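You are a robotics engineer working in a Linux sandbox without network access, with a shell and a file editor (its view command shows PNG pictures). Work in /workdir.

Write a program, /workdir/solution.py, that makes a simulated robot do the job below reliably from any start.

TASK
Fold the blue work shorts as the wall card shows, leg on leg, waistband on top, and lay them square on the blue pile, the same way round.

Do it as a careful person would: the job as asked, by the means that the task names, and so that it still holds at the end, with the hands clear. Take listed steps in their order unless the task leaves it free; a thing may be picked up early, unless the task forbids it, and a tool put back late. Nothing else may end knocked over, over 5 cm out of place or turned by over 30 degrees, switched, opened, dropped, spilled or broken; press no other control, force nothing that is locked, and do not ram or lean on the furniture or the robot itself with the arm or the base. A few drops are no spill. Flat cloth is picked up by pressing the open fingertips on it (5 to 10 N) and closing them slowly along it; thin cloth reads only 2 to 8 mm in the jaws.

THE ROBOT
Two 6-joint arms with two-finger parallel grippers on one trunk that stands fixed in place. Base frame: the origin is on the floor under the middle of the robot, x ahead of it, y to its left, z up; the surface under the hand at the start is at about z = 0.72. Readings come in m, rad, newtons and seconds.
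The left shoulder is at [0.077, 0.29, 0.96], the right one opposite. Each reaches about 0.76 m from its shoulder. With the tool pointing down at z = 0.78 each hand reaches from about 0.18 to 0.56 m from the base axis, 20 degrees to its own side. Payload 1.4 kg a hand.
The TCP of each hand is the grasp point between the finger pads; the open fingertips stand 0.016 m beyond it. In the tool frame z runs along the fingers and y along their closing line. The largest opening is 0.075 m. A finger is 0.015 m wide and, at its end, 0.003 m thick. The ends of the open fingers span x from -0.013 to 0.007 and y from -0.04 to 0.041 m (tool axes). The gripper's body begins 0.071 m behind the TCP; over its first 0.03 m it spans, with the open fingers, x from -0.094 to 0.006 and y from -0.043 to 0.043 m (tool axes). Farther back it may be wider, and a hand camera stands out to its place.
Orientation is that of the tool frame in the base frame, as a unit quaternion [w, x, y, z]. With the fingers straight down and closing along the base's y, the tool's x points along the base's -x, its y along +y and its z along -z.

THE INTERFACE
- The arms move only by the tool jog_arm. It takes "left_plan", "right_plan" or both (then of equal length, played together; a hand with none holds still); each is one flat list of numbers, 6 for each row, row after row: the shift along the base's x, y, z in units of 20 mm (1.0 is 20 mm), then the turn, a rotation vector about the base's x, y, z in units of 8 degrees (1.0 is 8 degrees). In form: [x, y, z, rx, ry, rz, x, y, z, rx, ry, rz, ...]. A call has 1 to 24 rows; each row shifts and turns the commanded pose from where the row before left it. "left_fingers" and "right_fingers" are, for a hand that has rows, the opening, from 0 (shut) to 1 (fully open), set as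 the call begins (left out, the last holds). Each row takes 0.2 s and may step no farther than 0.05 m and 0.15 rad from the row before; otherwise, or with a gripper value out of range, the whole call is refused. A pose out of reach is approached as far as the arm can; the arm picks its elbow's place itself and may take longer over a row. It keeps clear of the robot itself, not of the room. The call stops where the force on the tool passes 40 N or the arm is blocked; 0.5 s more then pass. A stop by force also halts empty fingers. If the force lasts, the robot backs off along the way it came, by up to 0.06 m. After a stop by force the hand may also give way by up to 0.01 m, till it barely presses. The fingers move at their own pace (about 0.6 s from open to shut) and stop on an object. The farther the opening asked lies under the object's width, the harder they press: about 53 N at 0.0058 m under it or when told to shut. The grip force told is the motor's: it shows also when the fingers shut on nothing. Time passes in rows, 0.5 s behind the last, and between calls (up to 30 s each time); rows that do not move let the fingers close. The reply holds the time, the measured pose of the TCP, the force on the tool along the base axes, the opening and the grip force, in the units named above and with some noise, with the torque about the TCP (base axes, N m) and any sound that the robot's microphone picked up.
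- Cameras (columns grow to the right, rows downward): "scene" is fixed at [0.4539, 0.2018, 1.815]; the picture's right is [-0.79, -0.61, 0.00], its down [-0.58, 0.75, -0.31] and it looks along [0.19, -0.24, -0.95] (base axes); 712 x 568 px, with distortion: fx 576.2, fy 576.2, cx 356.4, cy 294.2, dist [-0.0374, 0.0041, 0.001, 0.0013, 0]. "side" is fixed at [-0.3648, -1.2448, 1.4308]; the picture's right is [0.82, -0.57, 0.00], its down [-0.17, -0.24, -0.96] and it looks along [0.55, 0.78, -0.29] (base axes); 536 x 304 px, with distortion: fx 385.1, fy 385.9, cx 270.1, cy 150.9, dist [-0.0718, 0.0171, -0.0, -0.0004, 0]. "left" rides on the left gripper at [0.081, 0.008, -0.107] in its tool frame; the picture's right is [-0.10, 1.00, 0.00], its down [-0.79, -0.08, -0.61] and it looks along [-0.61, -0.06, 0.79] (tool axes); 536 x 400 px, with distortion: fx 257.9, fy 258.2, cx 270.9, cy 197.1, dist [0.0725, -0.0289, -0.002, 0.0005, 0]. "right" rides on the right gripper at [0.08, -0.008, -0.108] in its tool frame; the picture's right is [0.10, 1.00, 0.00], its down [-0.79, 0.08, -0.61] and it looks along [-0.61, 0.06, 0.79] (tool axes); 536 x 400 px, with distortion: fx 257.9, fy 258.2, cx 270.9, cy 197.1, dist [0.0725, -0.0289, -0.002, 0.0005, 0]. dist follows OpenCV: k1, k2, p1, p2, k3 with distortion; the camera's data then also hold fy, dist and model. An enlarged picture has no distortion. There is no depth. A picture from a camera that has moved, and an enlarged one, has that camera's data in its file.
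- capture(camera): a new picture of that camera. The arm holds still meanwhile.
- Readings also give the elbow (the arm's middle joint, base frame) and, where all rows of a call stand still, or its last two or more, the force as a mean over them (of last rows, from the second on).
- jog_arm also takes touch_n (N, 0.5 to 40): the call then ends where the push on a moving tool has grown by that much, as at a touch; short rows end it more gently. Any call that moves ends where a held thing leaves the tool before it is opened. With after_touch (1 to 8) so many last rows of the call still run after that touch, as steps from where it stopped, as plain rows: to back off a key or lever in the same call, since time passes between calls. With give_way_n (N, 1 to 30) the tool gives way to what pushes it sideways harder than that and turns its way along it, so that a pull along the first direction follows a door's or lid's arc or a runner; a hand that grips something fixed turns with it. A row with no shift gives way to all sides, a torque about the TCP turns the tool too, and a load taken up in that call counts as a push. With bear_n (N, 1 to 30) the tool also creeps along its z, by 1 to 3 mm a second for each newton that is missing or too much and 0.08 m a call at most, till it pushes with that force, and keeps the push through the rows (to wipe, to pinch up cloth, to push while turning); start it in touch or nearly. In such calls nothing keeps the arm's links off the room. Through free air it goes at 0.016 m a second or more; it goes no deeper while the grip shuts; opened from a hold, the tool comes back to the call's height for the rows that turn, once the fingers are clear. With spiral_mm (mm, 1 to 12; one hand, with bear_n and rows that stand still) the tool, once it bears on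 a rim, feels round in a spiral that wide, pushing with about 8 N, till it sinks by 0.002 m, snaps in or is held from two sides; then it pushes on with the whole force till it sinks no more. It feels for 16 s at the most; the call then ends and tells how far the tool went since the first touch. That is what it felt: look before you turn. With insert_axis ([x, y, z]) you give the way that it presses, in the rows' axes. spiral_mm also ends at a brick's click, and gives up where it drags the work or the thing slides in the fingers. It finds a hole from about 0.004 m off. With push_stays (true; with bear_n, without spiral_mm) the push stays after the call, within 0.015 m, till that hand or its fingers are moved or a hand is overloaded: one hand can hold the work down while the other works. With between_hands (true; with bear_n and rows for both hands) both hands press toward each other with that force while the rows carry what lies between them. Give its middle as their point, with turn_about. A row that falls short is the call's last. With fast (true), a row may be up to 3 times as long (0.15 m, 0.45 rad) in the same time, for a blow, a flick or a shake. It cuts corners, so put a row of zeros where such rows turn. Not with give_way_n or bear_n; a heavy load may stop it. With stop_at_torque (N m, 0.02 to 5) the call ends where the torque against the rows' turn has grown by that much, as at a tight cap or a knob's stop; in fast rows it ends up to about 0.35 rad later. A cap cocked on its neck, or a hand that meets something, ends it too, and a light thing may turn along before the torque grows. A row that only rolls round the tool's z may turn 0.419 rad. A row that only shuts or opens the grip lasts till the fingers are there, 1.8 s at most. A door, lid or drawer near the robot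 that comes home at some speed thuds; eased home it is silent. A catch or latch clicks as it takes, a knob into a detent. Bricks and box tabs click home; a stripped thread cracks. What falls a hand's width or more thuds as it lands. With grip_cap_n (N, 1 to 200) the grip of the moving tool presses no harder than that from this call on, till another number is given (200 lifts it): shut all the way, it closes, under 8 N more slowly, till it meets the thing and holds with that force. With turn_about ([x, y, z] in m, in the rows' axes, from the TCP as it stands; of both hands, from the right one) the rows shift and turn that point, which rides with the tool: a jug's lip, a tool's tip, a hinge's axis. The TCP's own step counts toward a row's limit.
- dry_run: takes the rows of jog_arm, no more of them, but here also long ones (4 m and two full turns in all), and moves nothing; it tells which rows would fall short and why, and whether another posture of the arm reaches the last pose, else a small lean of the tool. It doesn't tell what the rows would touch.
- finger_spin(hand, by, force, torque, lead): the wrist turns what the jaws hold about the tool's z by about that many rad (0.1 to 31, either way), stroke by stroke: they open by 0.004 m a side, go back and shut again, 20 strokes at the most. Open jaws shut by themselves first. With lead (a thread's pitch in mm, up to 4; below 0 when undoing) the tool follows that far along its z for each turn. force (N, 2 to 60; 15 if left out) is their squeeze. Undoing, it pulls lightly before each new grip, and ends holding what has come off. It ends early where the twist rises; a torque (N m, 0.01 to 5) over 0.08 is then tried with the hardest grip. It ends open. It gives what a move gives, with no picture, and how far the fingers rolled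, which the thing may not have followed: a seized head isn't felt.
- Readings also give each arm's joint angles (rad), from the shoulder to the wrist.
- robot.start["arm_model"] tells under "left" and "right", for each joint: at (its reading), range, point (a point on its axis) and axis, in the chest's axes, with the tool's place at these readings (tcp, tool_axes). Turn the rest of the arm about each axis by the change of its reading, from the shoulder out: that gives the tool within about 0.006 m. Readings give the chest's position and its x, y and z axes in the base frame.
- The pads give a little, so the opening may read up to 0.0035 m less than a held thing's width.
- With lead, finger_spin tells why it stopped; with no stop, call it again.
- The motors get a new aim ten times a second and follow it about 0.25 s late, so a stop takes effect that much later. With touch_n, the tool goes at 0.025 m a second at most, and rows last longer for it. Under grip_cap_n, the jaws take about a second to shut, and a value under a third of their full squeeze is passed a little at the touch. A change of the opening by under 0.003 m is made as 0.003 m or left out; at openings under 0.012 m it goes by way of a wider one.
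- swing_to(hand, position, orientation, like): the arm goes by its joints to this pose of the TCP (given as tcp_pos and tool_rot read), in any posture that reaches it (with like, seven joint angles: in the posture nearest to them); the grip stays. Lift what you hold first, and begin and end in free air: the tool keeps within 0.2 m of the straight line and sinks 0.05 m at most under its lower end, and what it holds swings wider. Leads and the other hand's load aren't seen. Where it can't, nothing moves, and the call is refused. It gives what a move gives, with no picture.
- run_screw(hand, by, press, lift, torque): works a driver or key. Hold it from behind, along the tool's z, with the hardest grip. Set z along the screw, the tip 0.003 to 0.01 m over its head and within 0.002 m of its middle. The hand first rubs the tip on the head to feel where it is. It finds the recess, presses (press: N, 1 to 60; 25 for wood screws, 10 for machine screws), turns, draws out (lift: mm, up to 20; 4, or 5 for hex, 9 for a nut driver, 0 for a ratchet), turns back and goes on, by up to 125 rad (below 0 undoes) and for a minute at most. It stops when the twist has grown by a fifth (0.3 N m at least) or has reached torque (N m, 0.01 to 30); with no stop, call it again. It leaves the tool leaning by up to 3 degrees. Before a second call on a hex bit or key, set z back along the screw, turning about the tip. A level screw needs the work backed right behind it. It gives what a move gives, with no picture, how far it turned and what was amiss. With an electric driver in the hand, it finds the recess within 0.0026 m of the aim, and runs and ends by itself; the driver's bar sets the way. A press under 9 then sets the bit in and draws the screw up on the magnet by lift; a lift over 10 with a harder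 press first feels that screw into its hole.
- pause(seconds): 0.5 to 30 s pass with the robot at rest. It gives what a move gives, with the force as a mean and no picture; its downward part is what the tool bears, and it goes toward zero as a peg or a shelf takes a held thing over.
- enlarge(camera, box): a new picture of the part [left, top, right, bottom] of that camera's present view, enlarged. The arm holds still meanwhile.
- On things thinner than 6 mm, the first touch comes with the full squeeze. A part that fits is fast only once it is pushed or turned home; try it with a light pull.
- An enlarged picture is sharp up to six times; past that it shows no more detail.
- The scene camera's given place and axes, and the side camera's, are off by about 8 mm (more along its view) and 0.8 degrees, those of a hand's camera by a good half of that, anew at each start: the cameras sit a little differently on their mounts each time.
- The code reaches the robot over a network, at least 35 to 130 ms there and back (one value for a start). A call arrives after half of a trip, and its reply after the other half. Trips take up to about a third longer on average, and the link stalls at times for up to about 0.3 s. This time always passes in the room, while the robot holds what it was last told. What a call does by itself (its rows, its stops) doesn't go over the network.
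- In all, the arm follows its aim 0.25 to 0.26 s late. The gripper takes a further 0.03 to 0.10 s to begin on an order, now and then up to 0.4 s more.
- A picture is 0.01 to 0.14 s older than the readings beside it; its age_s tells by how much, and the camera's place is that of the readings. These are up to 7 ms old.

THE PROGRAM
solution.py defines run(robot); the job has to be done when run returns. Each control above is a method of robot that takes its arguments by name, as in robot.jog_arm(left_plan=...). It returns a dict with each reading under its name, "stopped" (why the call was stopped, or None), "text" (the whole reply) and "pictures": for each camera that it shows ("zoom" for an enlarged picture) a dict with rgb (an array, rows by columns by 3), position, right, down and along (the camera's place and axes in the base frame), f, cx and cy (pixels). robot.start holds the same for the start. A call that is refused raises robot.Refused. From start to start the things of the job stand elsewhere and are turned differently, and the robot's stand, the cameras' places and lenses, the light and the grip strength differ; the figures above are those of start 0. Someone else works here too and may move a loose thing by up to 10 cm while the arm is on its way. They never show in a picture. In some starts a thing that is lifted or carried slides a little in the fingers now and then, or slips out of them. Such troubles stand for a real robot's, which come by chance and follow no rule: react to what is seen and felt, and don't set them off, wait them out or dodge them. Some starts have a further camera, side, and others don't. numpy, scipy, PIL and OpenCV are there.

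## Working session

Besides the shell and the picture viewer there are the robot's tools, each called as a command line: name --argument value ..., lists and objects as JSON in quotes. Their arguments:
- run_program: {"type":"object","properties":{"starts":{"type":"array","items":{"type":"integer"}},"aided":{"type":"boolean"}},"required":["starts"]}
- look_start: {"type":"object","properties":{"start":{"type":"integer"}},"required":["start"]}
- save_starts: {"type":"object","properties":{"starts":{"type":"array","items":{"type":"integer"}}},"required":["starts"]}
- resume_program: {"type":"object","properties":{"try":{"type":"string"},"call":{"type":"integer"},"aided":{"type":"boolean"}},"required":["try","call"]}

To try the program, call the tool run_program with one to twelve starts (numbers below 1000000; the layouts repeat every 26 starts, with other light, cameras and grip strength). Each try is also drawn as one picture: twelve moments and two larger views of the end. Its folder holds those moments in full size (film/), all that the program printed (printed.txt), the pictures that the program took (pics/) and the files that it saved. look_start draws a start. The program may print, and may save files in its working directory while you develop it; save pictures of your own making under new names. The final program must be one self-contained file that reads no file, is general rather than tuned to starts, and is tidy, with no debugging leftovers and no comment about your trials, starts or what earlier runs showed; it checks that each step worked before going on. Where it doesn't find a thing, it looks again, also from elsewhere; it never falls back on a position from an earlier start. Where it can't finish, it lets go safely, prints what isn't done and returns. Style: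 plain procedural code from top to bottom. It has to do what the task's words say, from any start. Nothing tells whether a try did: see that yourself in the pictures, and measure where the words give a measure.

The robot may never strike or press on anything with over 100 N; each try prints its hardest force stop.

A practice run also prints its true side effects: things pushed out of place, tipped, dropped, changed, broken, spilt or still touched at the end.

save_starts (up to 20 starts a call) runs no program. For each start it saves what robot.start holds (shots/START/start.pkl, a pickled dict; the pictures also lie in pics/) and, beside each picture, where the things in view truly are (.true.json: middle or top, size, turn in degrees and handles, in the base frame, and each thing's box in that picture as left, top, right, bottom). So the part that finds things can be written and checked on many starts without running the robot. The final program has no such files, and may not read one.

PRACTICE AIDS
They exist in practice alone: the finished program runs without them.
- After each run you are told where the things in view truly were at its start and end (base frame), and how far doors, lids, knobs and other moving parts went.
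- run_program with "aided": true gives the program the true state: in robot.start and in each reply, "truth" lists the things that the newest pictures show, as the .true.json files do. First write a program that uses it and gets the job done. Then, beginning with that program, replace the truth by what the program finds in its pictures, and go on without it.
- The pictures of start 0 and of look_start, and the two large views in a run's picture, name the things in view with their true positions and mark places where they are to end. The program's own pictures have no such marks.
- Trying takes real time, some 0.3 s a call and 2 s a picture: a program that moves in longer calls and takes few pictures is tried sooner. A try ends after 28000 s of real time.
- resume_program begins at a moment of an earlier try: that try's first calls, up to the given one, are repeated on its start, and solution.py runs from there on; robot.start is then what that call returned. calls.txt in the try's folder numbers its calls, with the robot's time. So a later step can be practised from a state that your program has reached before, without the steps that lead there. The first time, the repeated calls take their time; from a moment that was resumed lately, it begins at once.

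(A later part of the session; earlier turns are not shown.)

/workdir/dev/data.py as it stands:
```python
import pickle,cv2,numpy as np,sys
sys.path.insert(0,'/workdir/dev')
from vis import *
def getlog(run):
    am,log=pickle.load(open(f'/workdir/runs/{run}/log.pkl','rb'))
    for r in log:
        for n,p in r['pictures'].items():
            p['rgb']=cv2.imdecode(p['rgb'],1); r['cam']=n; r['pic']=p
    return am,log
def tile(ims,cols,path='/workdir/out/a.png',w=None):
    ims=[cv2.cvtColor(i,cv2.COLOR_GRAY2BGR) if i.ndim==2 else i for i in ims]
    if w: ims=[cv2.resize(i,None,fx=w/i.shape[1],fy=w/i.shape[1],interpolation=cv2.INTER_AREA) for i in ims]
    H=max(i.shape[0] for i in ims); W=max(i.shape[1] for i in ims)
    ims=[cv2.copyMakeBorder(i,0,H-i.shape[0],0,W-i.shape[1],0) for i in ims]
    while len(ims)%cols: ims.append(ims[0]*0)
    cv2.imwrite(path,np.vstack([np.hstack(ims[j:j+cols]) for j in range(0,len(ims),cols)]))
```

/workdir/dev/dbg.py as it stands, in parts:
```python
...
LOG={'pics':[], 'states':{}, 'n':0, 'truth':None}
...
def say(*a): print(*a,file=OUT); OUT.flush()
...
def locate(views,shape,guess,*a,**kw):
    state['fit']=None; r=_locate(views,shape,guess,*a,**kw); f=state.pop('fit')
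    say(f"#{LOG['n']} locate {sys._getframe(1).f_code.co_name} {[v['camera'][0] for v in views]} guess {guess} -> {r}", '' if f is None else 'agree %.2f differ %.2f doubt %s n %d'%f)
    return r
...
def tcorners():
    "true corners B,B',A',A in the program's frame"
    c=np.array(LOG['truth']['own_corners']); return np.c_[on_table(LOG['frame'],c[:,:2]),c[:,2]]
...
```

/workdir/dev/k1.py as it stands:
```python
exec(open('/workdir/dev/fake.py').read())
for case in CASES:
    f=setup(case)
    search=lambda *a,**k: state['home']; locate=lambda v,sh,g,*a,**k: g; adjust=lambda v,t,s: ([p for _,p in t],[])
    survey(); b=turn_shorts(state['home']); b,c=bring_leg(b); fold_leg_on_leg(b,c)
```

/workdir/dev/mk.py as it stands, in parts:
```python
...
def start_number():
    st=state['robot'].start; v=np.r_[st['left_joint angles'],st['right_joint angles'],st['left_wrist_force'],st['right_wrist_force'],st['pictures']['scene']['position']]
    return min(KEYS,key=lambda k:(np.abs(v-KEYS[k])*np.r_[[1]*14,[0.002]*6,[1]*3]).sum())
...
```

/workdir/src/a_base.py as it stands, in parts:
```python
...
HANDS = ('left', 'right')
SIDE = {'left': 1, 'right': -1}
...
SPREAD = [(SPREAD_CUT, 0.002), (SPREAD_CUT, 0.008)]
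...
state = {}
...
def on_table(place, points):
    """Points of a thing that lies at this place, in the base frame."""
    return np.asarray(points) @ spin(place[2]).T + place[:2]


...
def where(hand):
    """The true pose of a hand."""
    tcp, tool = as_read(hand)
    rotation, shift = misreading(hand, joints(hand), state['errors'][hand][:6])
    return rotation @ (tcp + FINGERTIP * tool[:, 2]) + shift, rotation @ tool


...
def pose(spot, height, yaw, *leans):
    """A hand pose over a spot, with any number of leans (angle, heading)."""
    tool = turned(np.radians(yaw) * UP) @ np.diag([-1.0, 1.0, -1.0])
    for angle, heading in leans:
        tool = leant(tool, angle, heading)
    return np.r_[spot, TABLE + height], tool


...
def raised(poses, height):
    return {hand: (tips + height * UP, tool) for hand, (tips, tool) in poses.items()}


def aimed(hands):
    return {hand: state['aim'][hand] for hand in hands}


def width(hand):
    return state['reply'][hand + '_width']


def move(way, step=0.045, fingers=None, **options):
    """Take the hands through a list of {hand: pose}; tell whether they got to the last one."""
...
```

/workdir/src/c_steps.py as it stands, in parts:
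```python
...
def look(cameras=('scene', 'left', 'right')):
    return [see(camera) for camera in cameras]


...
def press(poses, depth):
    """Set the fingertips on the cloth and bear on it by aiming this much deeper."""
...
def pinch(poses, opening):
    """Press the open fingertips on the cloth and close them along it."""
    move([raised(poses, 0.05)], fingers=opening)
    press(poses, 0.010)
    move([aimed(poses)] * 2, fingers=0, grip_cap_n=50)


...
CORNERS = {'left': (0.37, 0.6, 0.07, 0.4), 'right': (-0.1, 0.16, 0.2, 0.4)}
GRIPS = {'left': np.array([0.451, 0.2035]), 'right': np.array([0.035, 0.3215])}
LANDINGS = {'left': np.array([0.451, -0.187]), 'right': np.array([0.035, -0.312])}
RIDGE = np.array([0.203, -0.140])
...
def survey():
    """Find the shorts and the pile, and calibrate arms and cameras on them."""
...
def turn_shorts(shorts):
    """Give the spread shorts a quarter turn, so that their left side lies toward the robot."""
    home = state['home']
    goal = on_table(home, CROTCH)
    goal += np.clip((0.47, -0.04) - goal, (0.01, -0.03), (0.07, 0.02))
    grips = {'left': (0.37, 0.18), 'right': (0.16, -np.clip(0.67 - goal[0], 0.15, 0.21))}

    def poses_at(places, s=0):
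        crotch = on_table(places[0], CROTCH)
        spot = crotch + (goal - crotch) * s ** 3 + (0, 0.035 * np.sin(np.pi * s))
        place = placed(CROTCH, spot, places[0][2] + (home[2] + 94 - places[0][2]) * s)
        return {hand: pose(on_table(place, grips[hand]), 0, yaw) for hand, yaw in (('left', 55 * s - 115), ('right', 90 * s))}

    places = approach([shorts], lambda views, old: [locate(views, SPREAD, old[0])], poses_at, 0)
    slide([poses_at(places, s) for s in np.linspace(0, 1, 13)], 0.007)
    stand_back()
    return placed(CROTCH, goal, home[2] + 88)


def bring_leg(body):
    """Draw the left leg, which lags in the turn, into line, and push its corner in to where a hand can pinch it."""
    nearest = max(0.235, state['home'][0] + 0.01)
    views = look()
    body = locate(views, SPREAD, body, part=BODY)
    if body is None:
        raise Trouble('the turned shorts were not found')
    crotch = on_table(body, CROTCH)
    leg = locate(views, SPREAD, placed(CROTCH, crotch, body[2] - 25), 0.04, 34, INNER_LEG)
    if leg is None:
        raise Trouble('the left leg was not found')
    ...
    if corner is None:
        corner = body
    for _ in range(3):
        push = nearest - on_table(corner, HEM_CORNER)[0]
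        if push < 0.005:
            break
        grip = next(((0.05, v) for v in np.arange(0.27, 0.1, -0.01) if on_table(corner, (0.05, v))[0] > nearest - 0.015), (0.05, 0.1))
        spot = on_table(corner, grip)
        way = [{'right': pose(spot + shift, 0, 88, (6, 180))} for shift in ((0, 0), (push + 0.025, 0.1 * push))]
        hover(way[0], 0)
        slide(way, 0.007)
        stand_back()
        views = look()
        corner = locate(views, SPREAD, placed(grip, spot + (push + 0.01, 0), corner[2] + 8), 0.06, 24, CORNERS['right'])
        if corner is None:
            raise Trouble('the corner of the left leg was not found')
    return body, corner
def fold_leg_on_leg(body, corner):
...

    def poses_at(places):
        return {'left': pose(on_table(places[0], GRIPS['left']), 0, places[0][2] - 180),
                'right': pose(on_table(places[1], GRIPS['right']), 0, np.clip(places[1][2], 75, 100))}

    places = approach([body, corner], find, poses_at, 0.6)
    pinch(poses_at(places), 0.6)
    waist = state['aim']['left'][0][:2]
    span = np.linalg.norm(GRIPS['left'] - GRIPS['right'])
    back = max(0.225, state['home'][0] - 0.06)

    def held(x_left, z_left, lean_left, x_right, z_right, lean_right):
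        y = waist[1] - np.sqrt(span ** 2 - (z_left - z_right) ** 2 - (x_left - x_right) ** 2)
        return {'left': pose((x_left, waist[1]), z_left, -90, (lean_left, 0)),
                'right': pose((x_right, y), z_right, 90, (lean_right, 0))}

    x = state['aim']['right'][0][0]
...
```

```bash
cd /workdir && python3 dev/view.py 022_start0,022_start5,022_start15 s 30-90 7 0.08 0.88 -0.38 0.42 0.003; sed -n '/^#33 /,$p' runs/022_start0/log.txt | cut -c1-175
```

```text
#33 stand_back   t=53.2 l p=[0.255 0.257 1.045] e=[ 0. -3. -5.] r=[ 0.  0. -0.] z=[ 0.3  -0.14 -0.94] F=[-0.9, -2.2, -0.4] w=0.0748
#33 stand_back   t=53.2 r p=[ 0.253 -0.261  1.046] e=[-2. -1. -4.] r=[-1.  1. -0.] z=[ 0.29  0.13 -0.95] F=[-0.6, -0.7, -1.7] w=0.0751
#36 TRUTH bring_leg [[0.109, -0.06, 0.661], [0.742, -0.229, 0.722], [0.64, 0.248, 0.725], [0.247, 0.257, 0.729]] top 0.757 centre [0.433 0.037] open 0.92
#36 locate bring_leg ['s', 'l', 'r'] guess [ 0.424 -0.229 86.659] -> [ 0.428 -0.227 88.406] agree 1.00 differ 0.00 doubt [0.062 0.043 0.161] n 239
#36 locate bring_leg ['s', 'l', 'r'] guess [ 0.348 -0.207 63.406] -> [ 0.349 -0.201 63.377] agree 0.97 differ 0.00 doubt [0.058 0.039 0.329] n 180
#37 hover        t=56.5 l p=[0.361 0.187 0.793] e=[2. 1. 3.] r=[-1. -0.  0.] z=[ 0.   -0.01 -1.  ] F=[0.7, 1.1, 1.5] w=0.0
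#37 hover        t=56.5 r p=[ 0.251 -0.105  0.793] e=[0. 1. 3.] r=[ 1.  0. -0.] z=[-0.    0.02 -1.  ] F=[1.0, 0.7, 1.6] w=0.0
#38 press        t=58.5 l p=[0.362 0.185 0.723] e=[ 3. -1. 10.] r=[ 0.  0. -1.] z=[-0.  0. -1.] F=[-1.8, 0.3, 7.2] w=0.0
#38 press        t=58.5 r p=[ 0.249 -0.106  0.723] e=[-1.  1. 10.] r=[-0.  0.  0.] z=[-0. -0. -1.] F=[-0.9, -1.6, 10.7] w=0.0
#39 slide        t=60.1 l p=[0.362 0.185 0.723] e=[ 3. -0. 10.] r=[ 0.  0. -0.] z=[-0.  0. -1.] F=[-2.3, -0.5, 7.3] w=0.0
#39 slide        t=60.1 r p=[ 0.309 -0.181  0.722] e=[3. 9. 9.] r=[ 1. -1.  1.] z=[ 0.01  0.01 -1.  ] F=[-1.5, 1.9, 9.5] w=0.0
#40 slide        t=61.3 l p=[0.357 0.187 0.778] e=[-2.  2. -5.] r=[ 0.  1. -0.] z=[-0.01  0.01 -1.  ] F=[-0.2, 0.7, -2.1] w=0.0
#40 slide        t=61.3 r p=[ 0.303 -0.19   0.78 ] e=[-3. -0. -3.] r=[-0.  1.  0.] z=[-0.01 -0.   -1.  ] F=[0.4, -0.4, -0.8] w=0.0
#41 stand_back   t=64.7 l p=[0.256 0.259 1.046] e=[ 1. -1. -4.] r=[ 0.  1. -0.] z=[ 0.3  -0.14 -0.94] F=[0.1, -1.4, -2.0] w=0.0751
#41 stand_back   t=64.7 r p=[ 0.254 -0.261  1.045] e=[-1. -1. -5.] r=[-0.  1.  0.] z=[ 0.3   0.14 -0.94] F=[-0.5, 0.6, -2.4] w=0.0751
#44 TRUTH bring_leg [[0.124, -0.214, 0.721], [0.743, -0.229, 0.722], [0.64, 0.248, 0.725], [0.246, 0.256, 0.73]] top 0.737 centre [0.438 0.015] open 0.99
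#44 locate bring_leg ['s', 'l', 'r'] guess [ 0.428 -0.227 88.406] -> [ 0.432 -0.224 87.989] agree 1.00 differ 0.00 doubt [0.063 0.049 0.343] n 177
#45 hover        t=67.8 r p=[ 0.225 -0.166  0.794] e=[2. 1. 4.] r=[ 1. -0. -0.] z=[-0.1   0.01 -1.  ] F=[0.5, -0.5, 0.2] w=0.0
#46 press        t=69.8 r p=[ 0.223 -0.167  0.723] e=[-1. -0. 10.] r=[-0.  0. -0.] z=[-0.11 -0.   -0.99] F=[-1.9, -0.1, 12.7] w=0.0
#47 slide        t=71.4 r p=[ 0.35  -0.16   0.723] e=[-20.  -5.  10.] r=[-2.  4. -0.] z=[-0.17 -0.03 -0.98] F=[-4.6, -1.2, 5.6] w=0.0
#48 slide        t=72.5 r p=[ 0.364 -0.155  0.778] e=[-6.  0. -5.] r=[ 0.  1. -0.] z=[-0.12  0.   -0.99] F=[0.2, 0.8, -1.9] w=0.0
#49 stand_back   t=75.9 l p=[0.254 0.259 1.05 ] e=[-1. -1.  0.] r=[ 0.  0. -0.] z=[ 0.3  -0.15 -0.94] F=[-0.7, 0.9, -1.7] w=0.0751
#49 stand_back   t=75.9 r p=[ 0.253 -0.259  1.046] e=[-2.  1. -4.] r=[-0.  1.  0.] z=[ 0.3   0.14 -0.94] F=[-0.2, 0.6, -2.5] w=0.0751
#52 TRUTH bring_leg [[0.279, -0.242, 0.722], [0.743, -0.229, 0.722], [0.639, 0.25, 0.725], [0.244, 0.245, 0.73]] top 0.758 centre [0.46  0.016] open 0.91
#52 locate bring_leg ['s', 'l', 'r'] guess [ 0.569 -0.195 95.989] -> [  0.569  -0.114 114.175] agree 1.00 differ 0.00 doubt [0.053 0.057 0.485] n 132
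#53 hover        t=79.5 l p=[0.239 0.229 0.795] e=[ 2. -1.  5.] r=[-1. -0.  1.] z=[ 0.   -0.02 -1.  ] F=[-1.5, -0.5, 0.9] w=0.0451
#53 hover        t=79.5 r p=[ 0.262 -0.214  0.794] e=[ 0. -1.  4.] r=[ 1. -0. -1.] z=[ 0.    0.01 -1.  ] F=[-0.4, 0.0, 2.7] w=0.0451
#56 TRUTH approach [[0.279, -0.242, 0.722], [0.743, -0.229, 0.722], [0.639, 0.25, 0.725], [0.244, 0.245, 0.73]] top 0.758 centre [0.46  0.016] open 0.91
#56 locate find ['s', 'l', 'r'] guess [ 0.428 -0.227 88.406] -> [ 0.478 -0.219 94.561] agree 1.00 differ 0.00 doubt [0.058 0.055 0.446] n 85
#56 locate find ['s', 'l', 'r'] guess [  0.569  -0.114 114.175] -> [  0.568  -0.112 114.153] agree 1.00 differ 0.00 doubt [0.039 0.038 0.369] n 109
#57 pinch        t=80.7 l p=[0.238 0.217 0.774] e=[-1.  3.  4.] r=[-0.  0.  0.] z=[-0.   -0.01 -1.  ] F=[-1.9, 1.8, -0.2] w=0.0451
#57 pinch        t=80.7 r p=[ 0.261 -0.214  0.773] e=[ 0. -2.  3.] r=[ 1. -0. -0.] z=[ 0.    0.01 -1.  ] F=[0.4, 0.2, 1.4] w=0.0451
#58 press        t=82.2 l p=[0.242 0.213 0.722] e=[ 2. -1. 12.] r=[ 0. -1.  0.] z=[ 0.02  0.01 -1.  ] F=[-4.7, 0.0, 20.3] w=0.0446
#58 press        t=82.2 r p=[ 0.263 -0.211  0.721] e=[ 3.  0. 11.] r=[-1. -1.  1.] z=[ 0.01 -0.01 -1.  ] F=[-4.4, 0.9, 18.8] w=0.0448
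#59 pinch        t=83.6 l p=[0.259 0.214 0.722] e=[19. -0. 12.] r=[ 2. -5. -0.] z=[ 0.08  0.03 -1.  ] F=[-0.1, -2.2, 16.7] w=0.0027
#59 pinch        t=83.6 r p=[ 0.279 -0.208  0.722] e=[19.  3. 12.] r=[-1. -4.  0.] z=[ 0.07 -0.02 -1.  ] F=[-0.8, 1.8, 14.4] w=0.0
#60 fold_leg_on_leg t=87.1 l p=[0.247 0.21  0.934] e=[ 2. -4. -6.] r=[-1.  0.  0.] z=[-0.   -0.01 -1.  ] F=[0.9, 0.6, -2.9] w=0.0024
#60 fold_leg_on_leg t=87.1 r p=[ 0.225 -0.198  1.067] e=[-0. -0. -3.] r=[-1.  0.  0.] z=[ 0.42  0.09 -0.9 ] F=[0.9, -0.5, -1.0] w=0.0
#63 TRUTH fold_leg_on_leg [[0.152, -0.133, 0.722], [0.722, -0.143, 0.724], [0.516, 0.306, 0.726], [0.248, 0.234, 0.939]] top 0.942 centre [0.397 0.062] open 0.8
#63 locate fold_leg_on_leg ['s', 'l', 'r'] guess [ 0.345 -0.234 96.   ] -> [  0.409  -0.201 100.7  ] agree 0.99 differ 0.00 doubt [0.04  0.044 0.145] n 281
#64 fold_leg_on_leg t=92.3 l p=[0.479 0.267 0.768] e=[-2. -4. -2.] r=[-0.  0.  0.] z=[-0.28 -0.01 -0.96] F=[-9.5, 0.6, 0.5] w=0.0024
#64 fold_leg_on_leg t=92.3 r p=[ 0.662 -0.117  0.787] e=[-1.  1.  2.] r=[-1.  0.  0.] z=[ 0.43  0.12 -0.89] F=[-10.3, -2.5, -0.6] w=0.0
#67 TRUTH fold_leg_on_leg [[0.126, -0.017, 0.722], [0.722, -0.143, 0.724], [0.517, 0.306, 0.726], [0.478, 0.29, 0.77]] top 0.773 centre [0.426 0.079] open 0.72
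#67 locate fold_leg_on_leg ['s', 'l', 'r'] guess [  0.409  -0.201 100.7  ] -> [ 0.398 -0.201 99.707] agree 0.60 differ 0.00 doubt [0.187 0.054 1.276] n 33
#67 locate fold_leg_on_leg ['s', 'l', 'r'] guess [  0.409  -0.201 100.7  ] -> [  0.409  -0.2   100.517] agree 1.00 differ 0.00 doubt [0.037 0.036 0.351] n 109
#68 fold_leg_on_leg t=94.6 l p=[0.504 0.275 0.738] e=[-2. -1.  2.] r=[-0.  1.  0.] z=[-0.23 -0.01 -0.97] F=[-3.0, 0.3, 0.9] w=0.0024
#68 fold_leg_on_leg t=94.6 r p=[ 0.711 -0.109  0.736] e=[ 1. -0. -0.] r=[ 0. -0.  0.] z=[ 0.61  0.18 -0.78] F=[9.6, 2.7, -3.4] w=0.0
#69 fold_leg_on_leg t=95.4 l p=[0.512 0.276 0.737] e=[1. 1. 1.] r=[-0. -0.  1.] z=[-0.22 -0.02 -0.98] F=[-7.6, 0.7, 0.5] w=0.0186
#69 fold_leg_on_leg t=95.4 r p=[ 0.716 -0.109  0.733] e=[ 1.  0. -3.] r=[-0. -0.  0.] z=[ 0.64  0.19 -0.74] F=[-3.3, -1.2, 2.7] w=0.0189
#70 fold_leg_on_leg t=96.8 l p=[0.527 0.278 0.781] e=[ 1.  2. -5.] r=[ 0. -0.  0.] z=[-0.12 -0.01 -0.99] F=[-0.8, 0.1, -0.4] w=0.0186
#70 fold_leg_on_leg t=96.8 r p=[ 0.729 -0.109  0.774] e=[ -1.  -0. -12.] r=[0. 1. 0.] z=[ 0.67  0.2  -0.71] F=[-3.7, -1.1, 0.6] w=0.0189
#71 stand_back   t=100.8 l p=[0.258 0.261 1.047] e=[ 3.  1. -3.] r=[1. 0. 0.] z=[ 0.3  -0.13 -0.94] F=[-0.6, 0.1, -1.5] w=0.0748
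#71 stand_back   t=100.8 r p=[ 0.257 -0.261  1.044] e=[ 2. -1. -6.] r=[-0.  0. -0.] z=[ 0.31  0.14 -0.94] F=[-0.2, 1.3, -0.3] w=0.0751
#74 TRUTH fold_leg_on_leg [[0.131, 0.014, 0.722], [0.724, -0.142, 0.724], [0.518, 0.306, 0.724], [0.501, 0.302, 0.736]] top 0.771 centre [0.432 0.083] open 0.71
#74 locate fold_leg_on_leg ['s', 'l', 'r'] guess [  0.409  -0.201 100.7  ] -> [  0.411  -0.202 101.114] agree 0.79 differ 0.01 doubt [0.042 0.033 0.133] n 399
```

View /workdir/out/a.png

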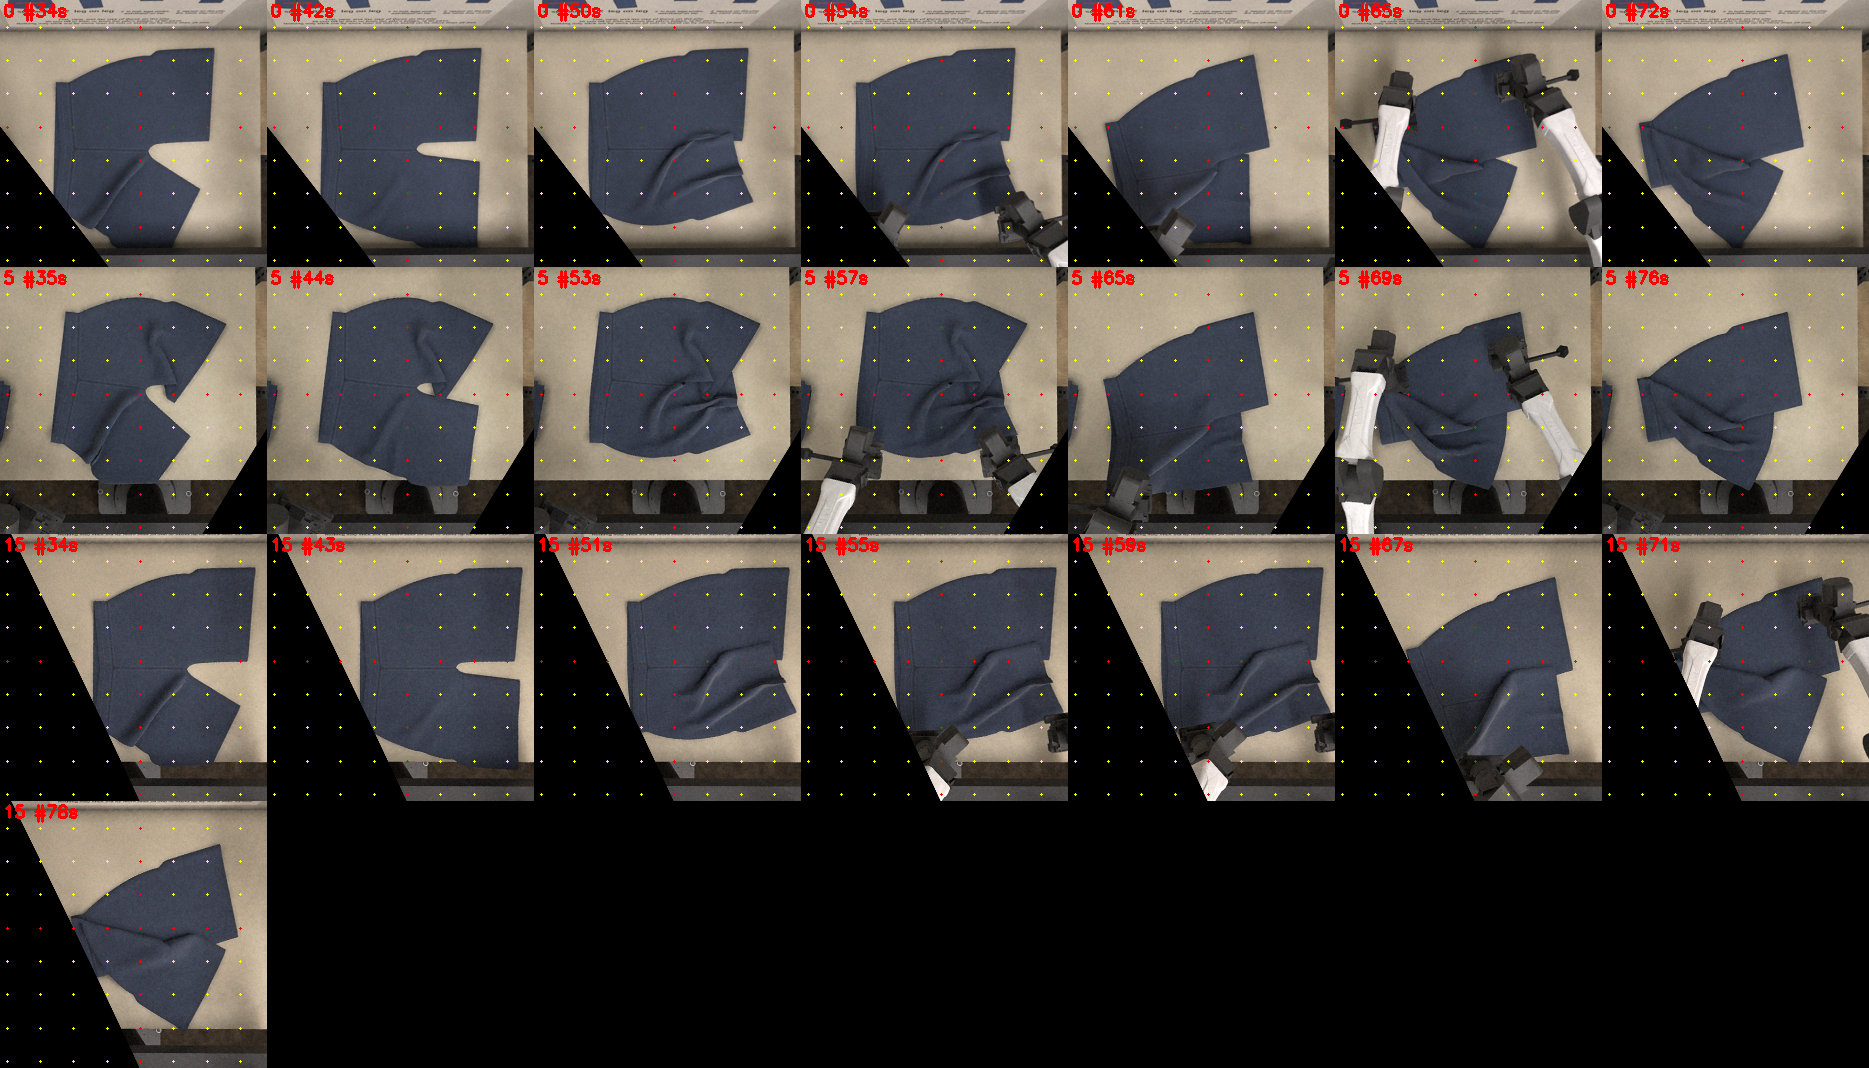

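```bash
cd /workdir && cat > dev/x2.py <<'E'
def entry():
    n=start_number(); survey(); home=state['home']; places=[home,home]
    T=[(.045,.016,.010),(.045,.016,.003),(.045,.030,.003),(.06,.045,.003),(.045,.030,.010),(.04,.048,.003),(.06,.068,.003),(.06,.045,.010),(.075,.055,.006),(.04,.048,.010)]
    k=n%5; T=T[2*k:]+T[:2*k]
    for o,D,p in T:
        def poses_at(pl): return {h:pose(on_table(q,(0.035,SIDE[h]*(0.315-D+o/2))),0,q[2]) for h,q in zip(HANDS,pl)}
        move([raised(poses_at(places),0.08)],fingers=o/0.075)
        v=look(); new=[locate(v,SPREAD,q,0.05,14,part) for q,part in zip(places,((-0.1,0.16,0.2,0.4),(-0.1,0.16,-0.4,-0.2)))]
        places=[a if a is not None else b for a,b in zip(new,places)]
        P=poses_at(places); move([raised(P,0.04)]); press(P,p); F=[state['reply'][h+'_wrist_force'][2] for h in HANDS]
        move([aimed(P)]*2,fingers=0,grip_cap_n=50); w0=[width(h) for h in HANDS]; sh=[(where(h)[0]-P[h][0])[1]*-SIDE[h] for h in HANDS]
        ok=move([raised(P,0.06)],step=0.02); look(['scene']); c=tcorners() if LOG['truth'] else np.zeros((4,3))
        for i,h in enumerate(HANDS):
            d=c[i]-where(h)[0]
            say('RESULT',o,D,p,h[0],'F %.0f shift %.0f w %.1f %.1f'%(F[i],sh[i]*1e3,w0[i]*1e3,width(h)*1e3),'corner',(d*[1e3,1e3*SIDE[h],1e3]).round(),ok,new[i] is not None)
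        move([{h:(t+[0,SIDE[h]*(D-o/2+0.003),0.012],R) for h,(t,R) in P.items()}],step=0.02); move([aimed(P)],fingers=0.7)
E
python3 dev/mk.py dev dev/x2.py
```

```text
(no output)
```

run_program --starts '[5,31,57,83,109]' --aided true

```text
start 5: the program ran to its end; ended at 156 s after 145 calls; force stops 0; side effects: work shorts is still touched; picture: runs/023_start5/film.png
truly, at the start (base frame, m): blue work shorts middle [0.548, 0.026, 0.723], its own corners (two of the hem, then the upper outer ends) [[0.315, 0.346, 0.727], [0.306, -0.288, 0.727], [0.787, -0.176, 0.727], [0.792, 0.217, 0.731]], the middle of its top edge [0.79, 0.022, 0.722], 100% lying open
truly, at the end (base frame, m): blue work shorts middle [0.43, 0.021, 0.725], its own corners (two of the hem, then the upper outer ends) [[0.3, 0.383, 0.722], [0.323, -0.33, 0.724], [0.646, -0.17, 0.725], [0.642, 0.215, 0.73]], the middle of its top edge [0.645, 0.024, 0.722], 82% lying open; folded blue work shorts middle [0.485, 0.569, 0.744], turned -93.0 degrees; folded blue work shorts middle [0.464, 0.572, 0.728], turned -96.0 degrees; hand brush middle [0.669, -0.55, 0.604], turned -170.0 degrees
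truly, parts that move: door lever turns from 0 (shut) to 40 (open) degrees: -0 at the start, -0 to -0 on the way, -0 at the end
shorts err [-4.258 -2.576  0.446] pile err in frame [-0.354  4.749 -0.631]

start 31: the program ran to its end; ended at 163 s after 145 calls; force stops 0; side effects: work shorts is still touched; picture: runs/023_start31/film.png
truly, at the start (base frame, m): blue work shorts middle [0.548, 0.026, 0.723], its own corners (two of the hem, then the upper outer ends) [[0.315, 0.346, 0.727], [0.306, -0.288, 0.727], [0.787, -0.176, 0.727], [0.792, 0.217, 0.731]], the middle of its top edge [0.79, 0.022, 0.722], 100% lying open; 22 mm equal elbow middle [0.604, -0.496, 1.048], turned -106.0 degrees
truly, at the end (base frame, m): blue work shorts middle [0.443, 0.033, 0.724], its own corners (two of the hem, then the upper outer ends) [[0.26, 0.385, 0.736], [0.32, -0.328, 0.729], [0.652, -0.163, 0.725], [0.673, 0.202, 0.73]], the middle of its top edge [0.656, 0.022, 0.722], 87% lying open; folded blue work shorts middle [0.485, 0.569, 0.744], turned -93.0 degrees; folded blue work shorts middle [0.464, 0.572, 0.728], turned -96.0 degrees; hand brush middle [0.669, -0.55, 0.604], turned -170.0 degrees; 22 mm equal elbow middle [0.604, -0.496, 1.048], turned -106.0 degrees
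truly, parts that move: door lever turns from 0 (shut) to 40 (open) degrees: -0 at the start, -0 to -0 on the way, -0 at the end
shorts err [-4.42  -0.956  0.45 ] pile err in frame [ 0.65   7.534 -0.909]

start 57: the program ran to its end; ended at 167 s after 145 calls; force stops 0; side effects: work shorts is still touched; picture: runs/023_start57/film.png
truly, at the start (base frame, m): blue work shorts middle [0.548, 0.026, 0.723], its own corners (two of the hem, then the upper outer ends) [[0.315, 0.346, 0.727], [0.306, -0.288, 0.727], [0.787, -0.176, 0.727], [0.792, 0.217, 0.731]], the middle of its top edge [0.79, 0.022, 0.722], 100% lying open
truly, at the end (base frame, m): blue work shorts middle [0.435, 0.018, 0.725], its own corners (two of the hem, then the upper outer ends) [[0.296, 0.378, 0.727], [0.261, -0.337, 0.73], [0.663, -0.145, 0.725], [0.665, 0.176, 0.73]], the middle of its top edge [0.637, 0.018, 0.758], 86% lying open; folded blue work shorts middle [0.485, 0.569, 0.744], turned -93.0 degrees; folded blue work shorts middle [0.464, 0.572, 0.728], turned -96.0 degrees; hand brush middle [0.669, -0.55, 0.604], turned -170.0 degrees
truly, parts that move: door lever turns from 0 (shut) to 40 (open) degrees: -0 at the start, -0 to -0 on the way, -0 at the end
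shorts err [-4.499  0.613  0.392] pile err in frame [-2.18   6.655 -0.157]

start 83: the program ran to its end; ended at 155 s after 145 calls; force stops 0; side effects: work shorts is still touched; picture: runs/023_start83/film.png
truly, at the start (base frame, m): blue work shorts middle [0.548, 0.026, 0.723], its own corners (two of the hem, then the upper outer ends) [[0.315, 0.346, 0.727], [0.306, -0.288, 0.727], [0.787, -0.176, 0.727], [0.792, 0.217, 0.731]], the middle of its top edge [0.79, 0.022, 0.722], 100% lying open; folded blue work shorts middle [0.485, 0.569, 0.744], turned -93.0 degrees; folded blue work shorts middle [0.464, 0.572, 0.728], turned -96.0 degrees
truly, at the end (base frame, m): blue work shorts middle [0.443, 0.054, 0.725], its own corners (two of the hem, then the upper outer ends) [[0.304, 0.424, 0.721], [0.318, -0.29, 0.721], [0.638, -0.156, 0.725], [0.677, 0.208, 0.729]], the middle of its top edge [0.655, 0.03, 0.722], 82% lying open; folded blue work shorts middle [0.485, 0.569, 0.744], turned -93.0 degrees; folded blue work shorts middle [0.464, 0.572, 0.728], turned -96.0 degrees; hand brush middle [0.669, -0.55, 0.604], turned -170.0 degrees
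truly, parts that move: door lever turns from 0 (shut) to 40 (open) degrees: -0 at the start, -0 to -0 on the way, -0 at the end
shorts err [-3.546 -2.838  0.249] pile err in frame [-0.38   7.537 -0.438]

start 109: the program ran to its end; ended at 154 s after 145 calls; force stops 0; side effects: none; picture: runs/023_start109/film.png
truly, at the start (base frame, m): blue work shorts middle [0.548, 0.026, 0.723], its own corners (two of the hem, then the upper outer ends) [[0.315, 0.346, 0.727], [0.306, -0.288, 0.727], [0.787, -0.176, 0.727], [0.792, 0.217, 0.731]], the middle of its top edge [0.79, 0.022, 0.722], 100% lying open
truly, at the end (base frame, m): blue work shorts middle [0.392, 0.061, 0.717], its own corners (two of the hem, then the upper outer ends) [[0.275, 0.426, 0.724], [0.225, -0.21, 0.597], [0.591, -0.163, 0.725], [0.638, 0.212, 0.729]], the middle of its top edge [0.612, 0.026, 0.722], 82% lying open; folded blue work shorts middle [0.485, 0.569, 0.744], turned -93.0 degrees; folded blue work shorts middle [0.464, 0.572, 0.728], turned -96.0 degrees
truly, parts that move: door lever turns from 0 (shut) to 40 (open) degrees: -0 at the start, -0 to -0 on the way, -0 at the end
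shorts err [-3.542 -1.245  0.329] pile err in frame [-0.594  7.519 -0.689]
```

```bash
cd /workdir && grep -h RESULT runs/023*/log.txt | sort | cut -c8-
```

```text
0.04 0.048 0.003 l F 10 shift -0 w 3.9 3.9 corner [-23.  18.   3.] True True
0.04 0.048 0.003 l F 6 shift -0 w 4.0 4.0 corner [-20.  18.   6.] True True
0.04 0.048 0.003 l F 7 shift 2 w 4.1 4.1 corner [-19.  24. -17.] True True
0.04 0.048 0.003 l F 8 shift 3 w 3.5 3.5 corner [-21.  23. -10.] True True
0.04 0.048 0.003 l F 9 shift 1 w 2.7 2.6 corner [-25.  44. -18.] True True
0.04 0.048 0.003 r F 6 shift 2 w 2.3 2.3 corner [-44.  15. -11.] True True
0.04 0.048 0.003 r F 6 shift 2 w 4.1 4.1 corner [-24.  24. -12.] True True
0.04 0.048 0.003 r F 7 shift 0 w 3.7 3.7 corner [-27.  22.  -5.] True True
0.04 0.048 0.003 r F 7 shift 4 w 2.6 2.6 corner [-32.  29. -16.] True True
0.04 0.048 0.003 r F 7 shift 5 w 4.0 3.9 corner [-8.  6. -2.] True False
0.04 0.048 0.01 l F 12 shift 0 w 6.2 3.9 corner [-21.  22. -14.] True False
0.04 0.048 0.01 l F 13 shift 0 w 8.3 3.7 corner [-24.  28.  -6.] True True
0.04 0.048 0.01 l F 14 shift 2 w 3.0 3.0 corner [-19.  21.   6.] True False
0.04 0.048 0.01 l F 15 shift 0 w 8.7 8.3 corner [-16.  22. -16.] True True
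0.04 0.048 0.01 l F 16 shift -2 w 4.7 4.4 corner [-24.  17.  -9.] True True
0.04 0.048 0.01 r F 11 shift 2 w 4.0 4.0 corner [-22.  22.   6.] True True
0.04 0.048 0.01 r F 12 shift -1 w 3.6 3.6 corner [ -8.  35. -10.] True True
0.04 0.048 0.01 r F 13 shift 0 w 2.7 2.6 corner [-10.  41. -16.] True True
0.04 0.048 0.01 r F 14 shift 1 w 3.4 3.4 corner [-23.  31. -25.] True True
0.04 0.048 0.01 r F 17 shift -1 w 3.8 3.6 corner [  4.  24. -30.] True False
0.045 0.016 0.003 l F 10 shift 5 w 2.3 2.3 corner [-30.  -6.  22.] True True
0.045 0.016 0.003 l F 5 shift -0 w 2.4 2.4 corner [-28.  17.   4.] True False
0.045 0.016 0.003 l F 6 shift 1 w 1.7 1.7 corner [-26.  -5.  21.] True True
0.045 0.016 0.003 l F 7 shift 4 w 2.0 2.0 corner [-33.   2.  18.] True True
0.045 0.016 0.003 l F 7 shift 5 w 2.0 2.0 corner [-34.   6.   8.] True True
0.045 0.016 0.003 r F 6 shift 1 w 1.8 1.8 corner [-28.  13.  11.] True True
0.045 0.016 0.003 r F 6 shift 4 w 1.9 1.9 corner [-12.   8.  -1.] True False
0.045 0.016 0.003 r F 7 shift 2 w 2.0 2.0 corner [-37.  11.   6.] True True
0.045 0.016 0.003 r F 7 shift 3 w 2.1 2.0 corner [-26.  -4.  18.] True True
0.045 0.016 0.003 r F 9 shift 0 w 0.0 0.0 corner [-32.  10. -76.] True True
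0.045 0.016 0.01 l F 11 shift 5 w 2.0 2.0 corner [-27.   0.  22.] True True
0.045 0.016 0.01 l F 13 shift 4 w 2.2 2.2 corner [-25.  20.   2.] True True
0.045 0.016 0.01 l F 14 shift 9 w 2.1 2.1 corner [-25.   4.   0.] True True
0.045 0.016 0.01 l F 16 shift 10 w 2.1 1.8 corner [-37.  -9.  13.] True True
0.045 0.016 0.01 l F 8 shift 3 w 1.7 1.3 corner [-37.   2.   9.] True True
0.045 0.016 0.01 r F 12 shift -1 w 1.8 1.8 corner [-24.  19.  -0.] True True
0.045 0.016 0.01 r F 13 shift 12 w 2.0 2.0 corner [-28.  -4.  13.] True True
0.045 0.016 0.01 r F 14 shift -1 w 1.7 1.7 corner [-25.  27. -21.] True True
0.045 0.016 0.01 r F 14 shift 5 w 0.0 0.0 corner [-48.   4. -49.] True True
0.045 0.016 0.01 r F 15 shift 6 w 0.0 0.0 corner [-18.   9. -51.] True False
0.045 0.03 0.003 l F 6 shift -0 w 2.0 2.0 corner [-35.   8.  10.] True True
0.045 0.03 0.003 l F 6 shift 2 w 2.3 2.3 corner [-30.   3.  14.] True True
0.045 0.03 0.003 l F 7 shift 3 w 2.5 2.5 corner [-24.  -6.  32.] True True
0.045 0.03 0.003 l F 7 shift 5 w 3.0 3.0 corner [-22.  22.  14.] True True
0.045 0.03 0.003 l F 8 shift 1 w 3.5 3.5 corner [-17.  18. -10.] True True
0.045 0.03 0.003 r F 6 shift -0 w 2.1 2.1 corner [-31.   2.  15.] True True
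0.045 0.03 0.003 r F 6 shift 3 w 3.4 3.4 corner [-24.  18.  -4.] True True
0.045 0.03 0.003 r F 7 shift -2 w 1.7 1.7 corner [-23.  19. -14.] True True
0.045 0.03 0.003 r F 8 shift -1 w 1.9 1.9 corner [-12.  15.   7.] True False
0.045 0.03 0.003 r F 8 shift -1 w 2.0 2.0 corner [-37.   7.  12.] True True
0.045 0.03 0.01 l F 12 shift 6 w 2.3 2.3 corner [-24.   3.  19.] True True
0.045 0.03 0.01 l F 14 shift 12 w 5.2 5.2 corner [-15.  21.   4.] True True
0.045 0.03 0.01 l F 14 shift 5 w 3.2 3.2 corner [-25.  24.  16.] True True
0.045 0.03 0.01 l F 15 shift 5 w 2.3 2.3 corner [-22.  11.  15.] True True
0.045 0.03 0.01 l F 16 shift 0 w 3.9 3.4 corner [-11.   6.  26.] True True
0.045 0.03 0.01 r F 10 shift 7 w 6.2 6.2 corner [-25.  18.  15.] True True
0.045 0.03 0.01 r F 11 shift 6 w 3.9 3.9 corner [-22.  26.  -1.] True True
0.045 0.03 0.01 r F 12 shift 4 w 3.6 3.4 corner [-27.  16.  -5.] True True
0.045 0.03 0.01 r F 15 shift 7 w 2.4 2.3 corner [-6.  4.  3.] True False
0.045 0.03 0.01 r F 17 shift 7 w 2.7 2.7 corner [-21.  22.  19.] True True
0.06 0.045 0.003 l F 10 shift 8 w 4.0 4.0 corner [-18.  25.  -2.] True True
0.06 0.045 0.003 l F 7 shift 8 w 7.8 7.4 corner [-22.  19.   9.] True True
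0.06 0.045 0.003 l F 8 shift 5 w 3.7 3.7 corner [-11.  19.   0.] True True
0.06 0.045 0.003 l F 8 shift 9 w 4.0 4.0 corner [-11.  26.  18.] True True
0.06 0.045 0.003 l F 9 shift 11 w 6.8 6.5 corner [-19.  14.  17.] True True
0.06 0.045 0.003 r F 6 shift 5 w 6.4 6.4 corner [-27.  19.  15.] True True
0.06 0.045 0.003 r F 7 shift 1 w 3.9 3.9 corner [-23.  24.   1.] True True
0.06 0.045 0.003 r F 8 shift 7 w 5.3 5.3 corner [-25.  22.  20.] True True
0.06 0.045 0.003 r F 8 shift 7 w 8.1 8.1 corner [-8. 10. -0.] True False
0.06 0.045 0.003 r F 9 shift 6 w 4.0 4.0 corner [-18.  28.  13.] True True
0.06 0.045 0.01 l F 13 shift 10 w 3.4 3.4 corner [-27.  16.  31.] True False
0.06 0.045 0.01 l F 13 shift 5 w 3.5 3.5 corner [-23.  21.  -4.] True True
0.06 0.045 0.01 l F 13 shift 7 w 4.6 4.2 corner [-21.  23.   6.] True True
0.06 0.045 0.01 l F 13 shift 8 w 4.5 4.3 corner [-21.  19.  -0.] True True
0.06 0.045 0.01 l F 14 shift 11 w 3.9 3.9 corner [-20.  15.   5.] True True
0.06 0.045 0.01 r F 12 shift 4 w 3.6 3.6 corner [-22.  23.  -2.] True True
0.06 0.045 0.01 r F 12 shift 5 w 4.4 4.2 corner [-10.  32.   6.] True True
0.06 0.045 0.01 r F 12 shift 7 w 4.6 4.6 corner [-8. 30.  5.] True True
0.06 0.045 0.01 r F 13 shift 6 w 4.3 4.2 corner [-12.  29.  -6.] True True
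0.06 0.045 0.01 r F 20 shift 18 w 0.0 0.0 corner [ -58.  -43. -166.] True False
0.06 0.068 0.003 l F 11 shift 1 w 4.3 4.0 corner [-17.  29.  -6.] True True
0.06 0.068 0.003 l F 7 shift 4 w 6.9 3.6 corner [-18.  31. -18.] True False
0.06 0.068 0.003 l F 8 shift 3 w 4.3 3.3 corner [-29.  20. -10.] True True
0.06 0.068 0.003 l F 9 shift -1 w 4.0 4.0 corner [-22.  20.   5.] True True
0.06 0.068 0.003 l F 9 shift -1 w 4.2 4.2 corner [-22.  23.   2.] True True
0.06 0.068 0.003 r F 10 shift 3 w 4.0 4.0 corner [-20.  35.  10.] True True
0.06 0.068 0.003 r F 7 shift 3 w 3.8 3.6 corner [-15.  30.  -5.] True True
0.06 0.068 0.003 r F 8 shift 3 w 4.7 4.4 corner [-22.  28. -21.] True True
0.06 0.068 0.003 r F 8 shift 4 w 3.0 3.0 corner [-34.  28. -13.] True True
0.06 0.068 0.003 r F 8 shift 6 w 3.4 3.4 corner [-27.  22. -11.] True True
0.075 0.055 0.006 l F 10 shift 11 w 4.1 4.0 corner [-21.  20.  -2.] True True
0.075 0.055 0.006 l F 10 shift 14 w 4.2 4.2 corner [-23.  27.   3.] True True
0.075 0.055 0.006 l F 11 shift 12 w 3.4 3.4 corner [-27.  30.   1.] True False
0.075 0.055 0.006 l F 13 shift 14 w 3.9 3.6 corner [-21.  22.   4.] True True
0.075 0.055 0.006 l F 8 shift 7 w 3.5 3.5 corner [-15.  12.  -2.] True True
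0.075 0.055 0.006 r F 10 shift 9 w 6.2 3.9 corner [-10.  30. -12.] True True
0.075 0.055 0.006 r F 7 shift 8 w 6.0 3.5 corner [-19.  23.  -5.] True True
0.075 0.055 0.006 r F 9 shift 10 w 4.7 4.7 corner [-10.  30.   2.] True True
0.075 0.055 0.006 r F 9 shift 12 w 3.7 3.7 corner [-28.   3.   4.] True True
0.075 0.055 0.006 r F 9 shift 6 w 4.6 4.6 corner [-11.  32. -11.] True True
```

```bash
cd /workdir && python3 - <<'E'
s=open('src/c_steps.py').read()
s=s.replace("""    move([raised(poses, 0.05)], fingers=opening)
    press(poses, 0.010)""","""    move([raised(poses, 0.05)], fingers=opening)
    press(poses, 0.004)""")
s=s.replace("GRIPS = {'left': np.array([0.451, 0.2035]), 'right': np.array([0.035, 0.3215])}","GRIPS = {'left': np.array([0.451, 0.190]), 'right': np.array([0.035, 0.3075])}")
s=s.replace("LANDINGS = {'left': np.array([0.451, -0.187]), 'right': np.array([0.035, -0.312])}","LANDINGS = {'left': np.array([0.451, -0.175]), 'right': np.array([0.035, -0.292])}")
s=s.replace("(0.01, -0.03), (0.07, 0.02))","(-0.02, -0.03), (0.07, 0.02))")
s=s.replace("'right': (0.16, -np.clip(0.67 - goal[0], 0.15, 0.21))}","'right': (0.15, -0.205)}")
s=s.replace("nearest = max(0.235, state['home'][0] + 0.01)","nearest = max(0.235, state['home'][0])")
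s=s.replace("(push + 0.025, 0.1 * push)","(push + 0.02, 0.1 * push)")
s=s.replace("np.clip(places[1][2], 75, 100))","np.clip(places[1][2], 80, 90 + 300 * max(0, on_table(places[1], GRIPS['right'])[0] - 0.235)))")
s=s.replace("span = np.linalg.norm(GRIPS['left'] - GRIPS['right'])","span = np.linalg.norm(GRIPS['left'] - GRIPS['right']) - 0.004")
open('src/c_steps.py','w').write(s)
E
python3 dev/k1.py && python3 dev/mk.py dev
```

```text
case (0.177, -0.025, 0.21, 0.555, 7)
case (0.18, 0.085, 0.2, 0.52, 6)
case (0.18, -0.15, 0.14, 0.5, -10)
case (0.311, 0.085, 0.27, 0.56, 4)
case (0.311, -0.15, 0.2, 0.57, 8)
```

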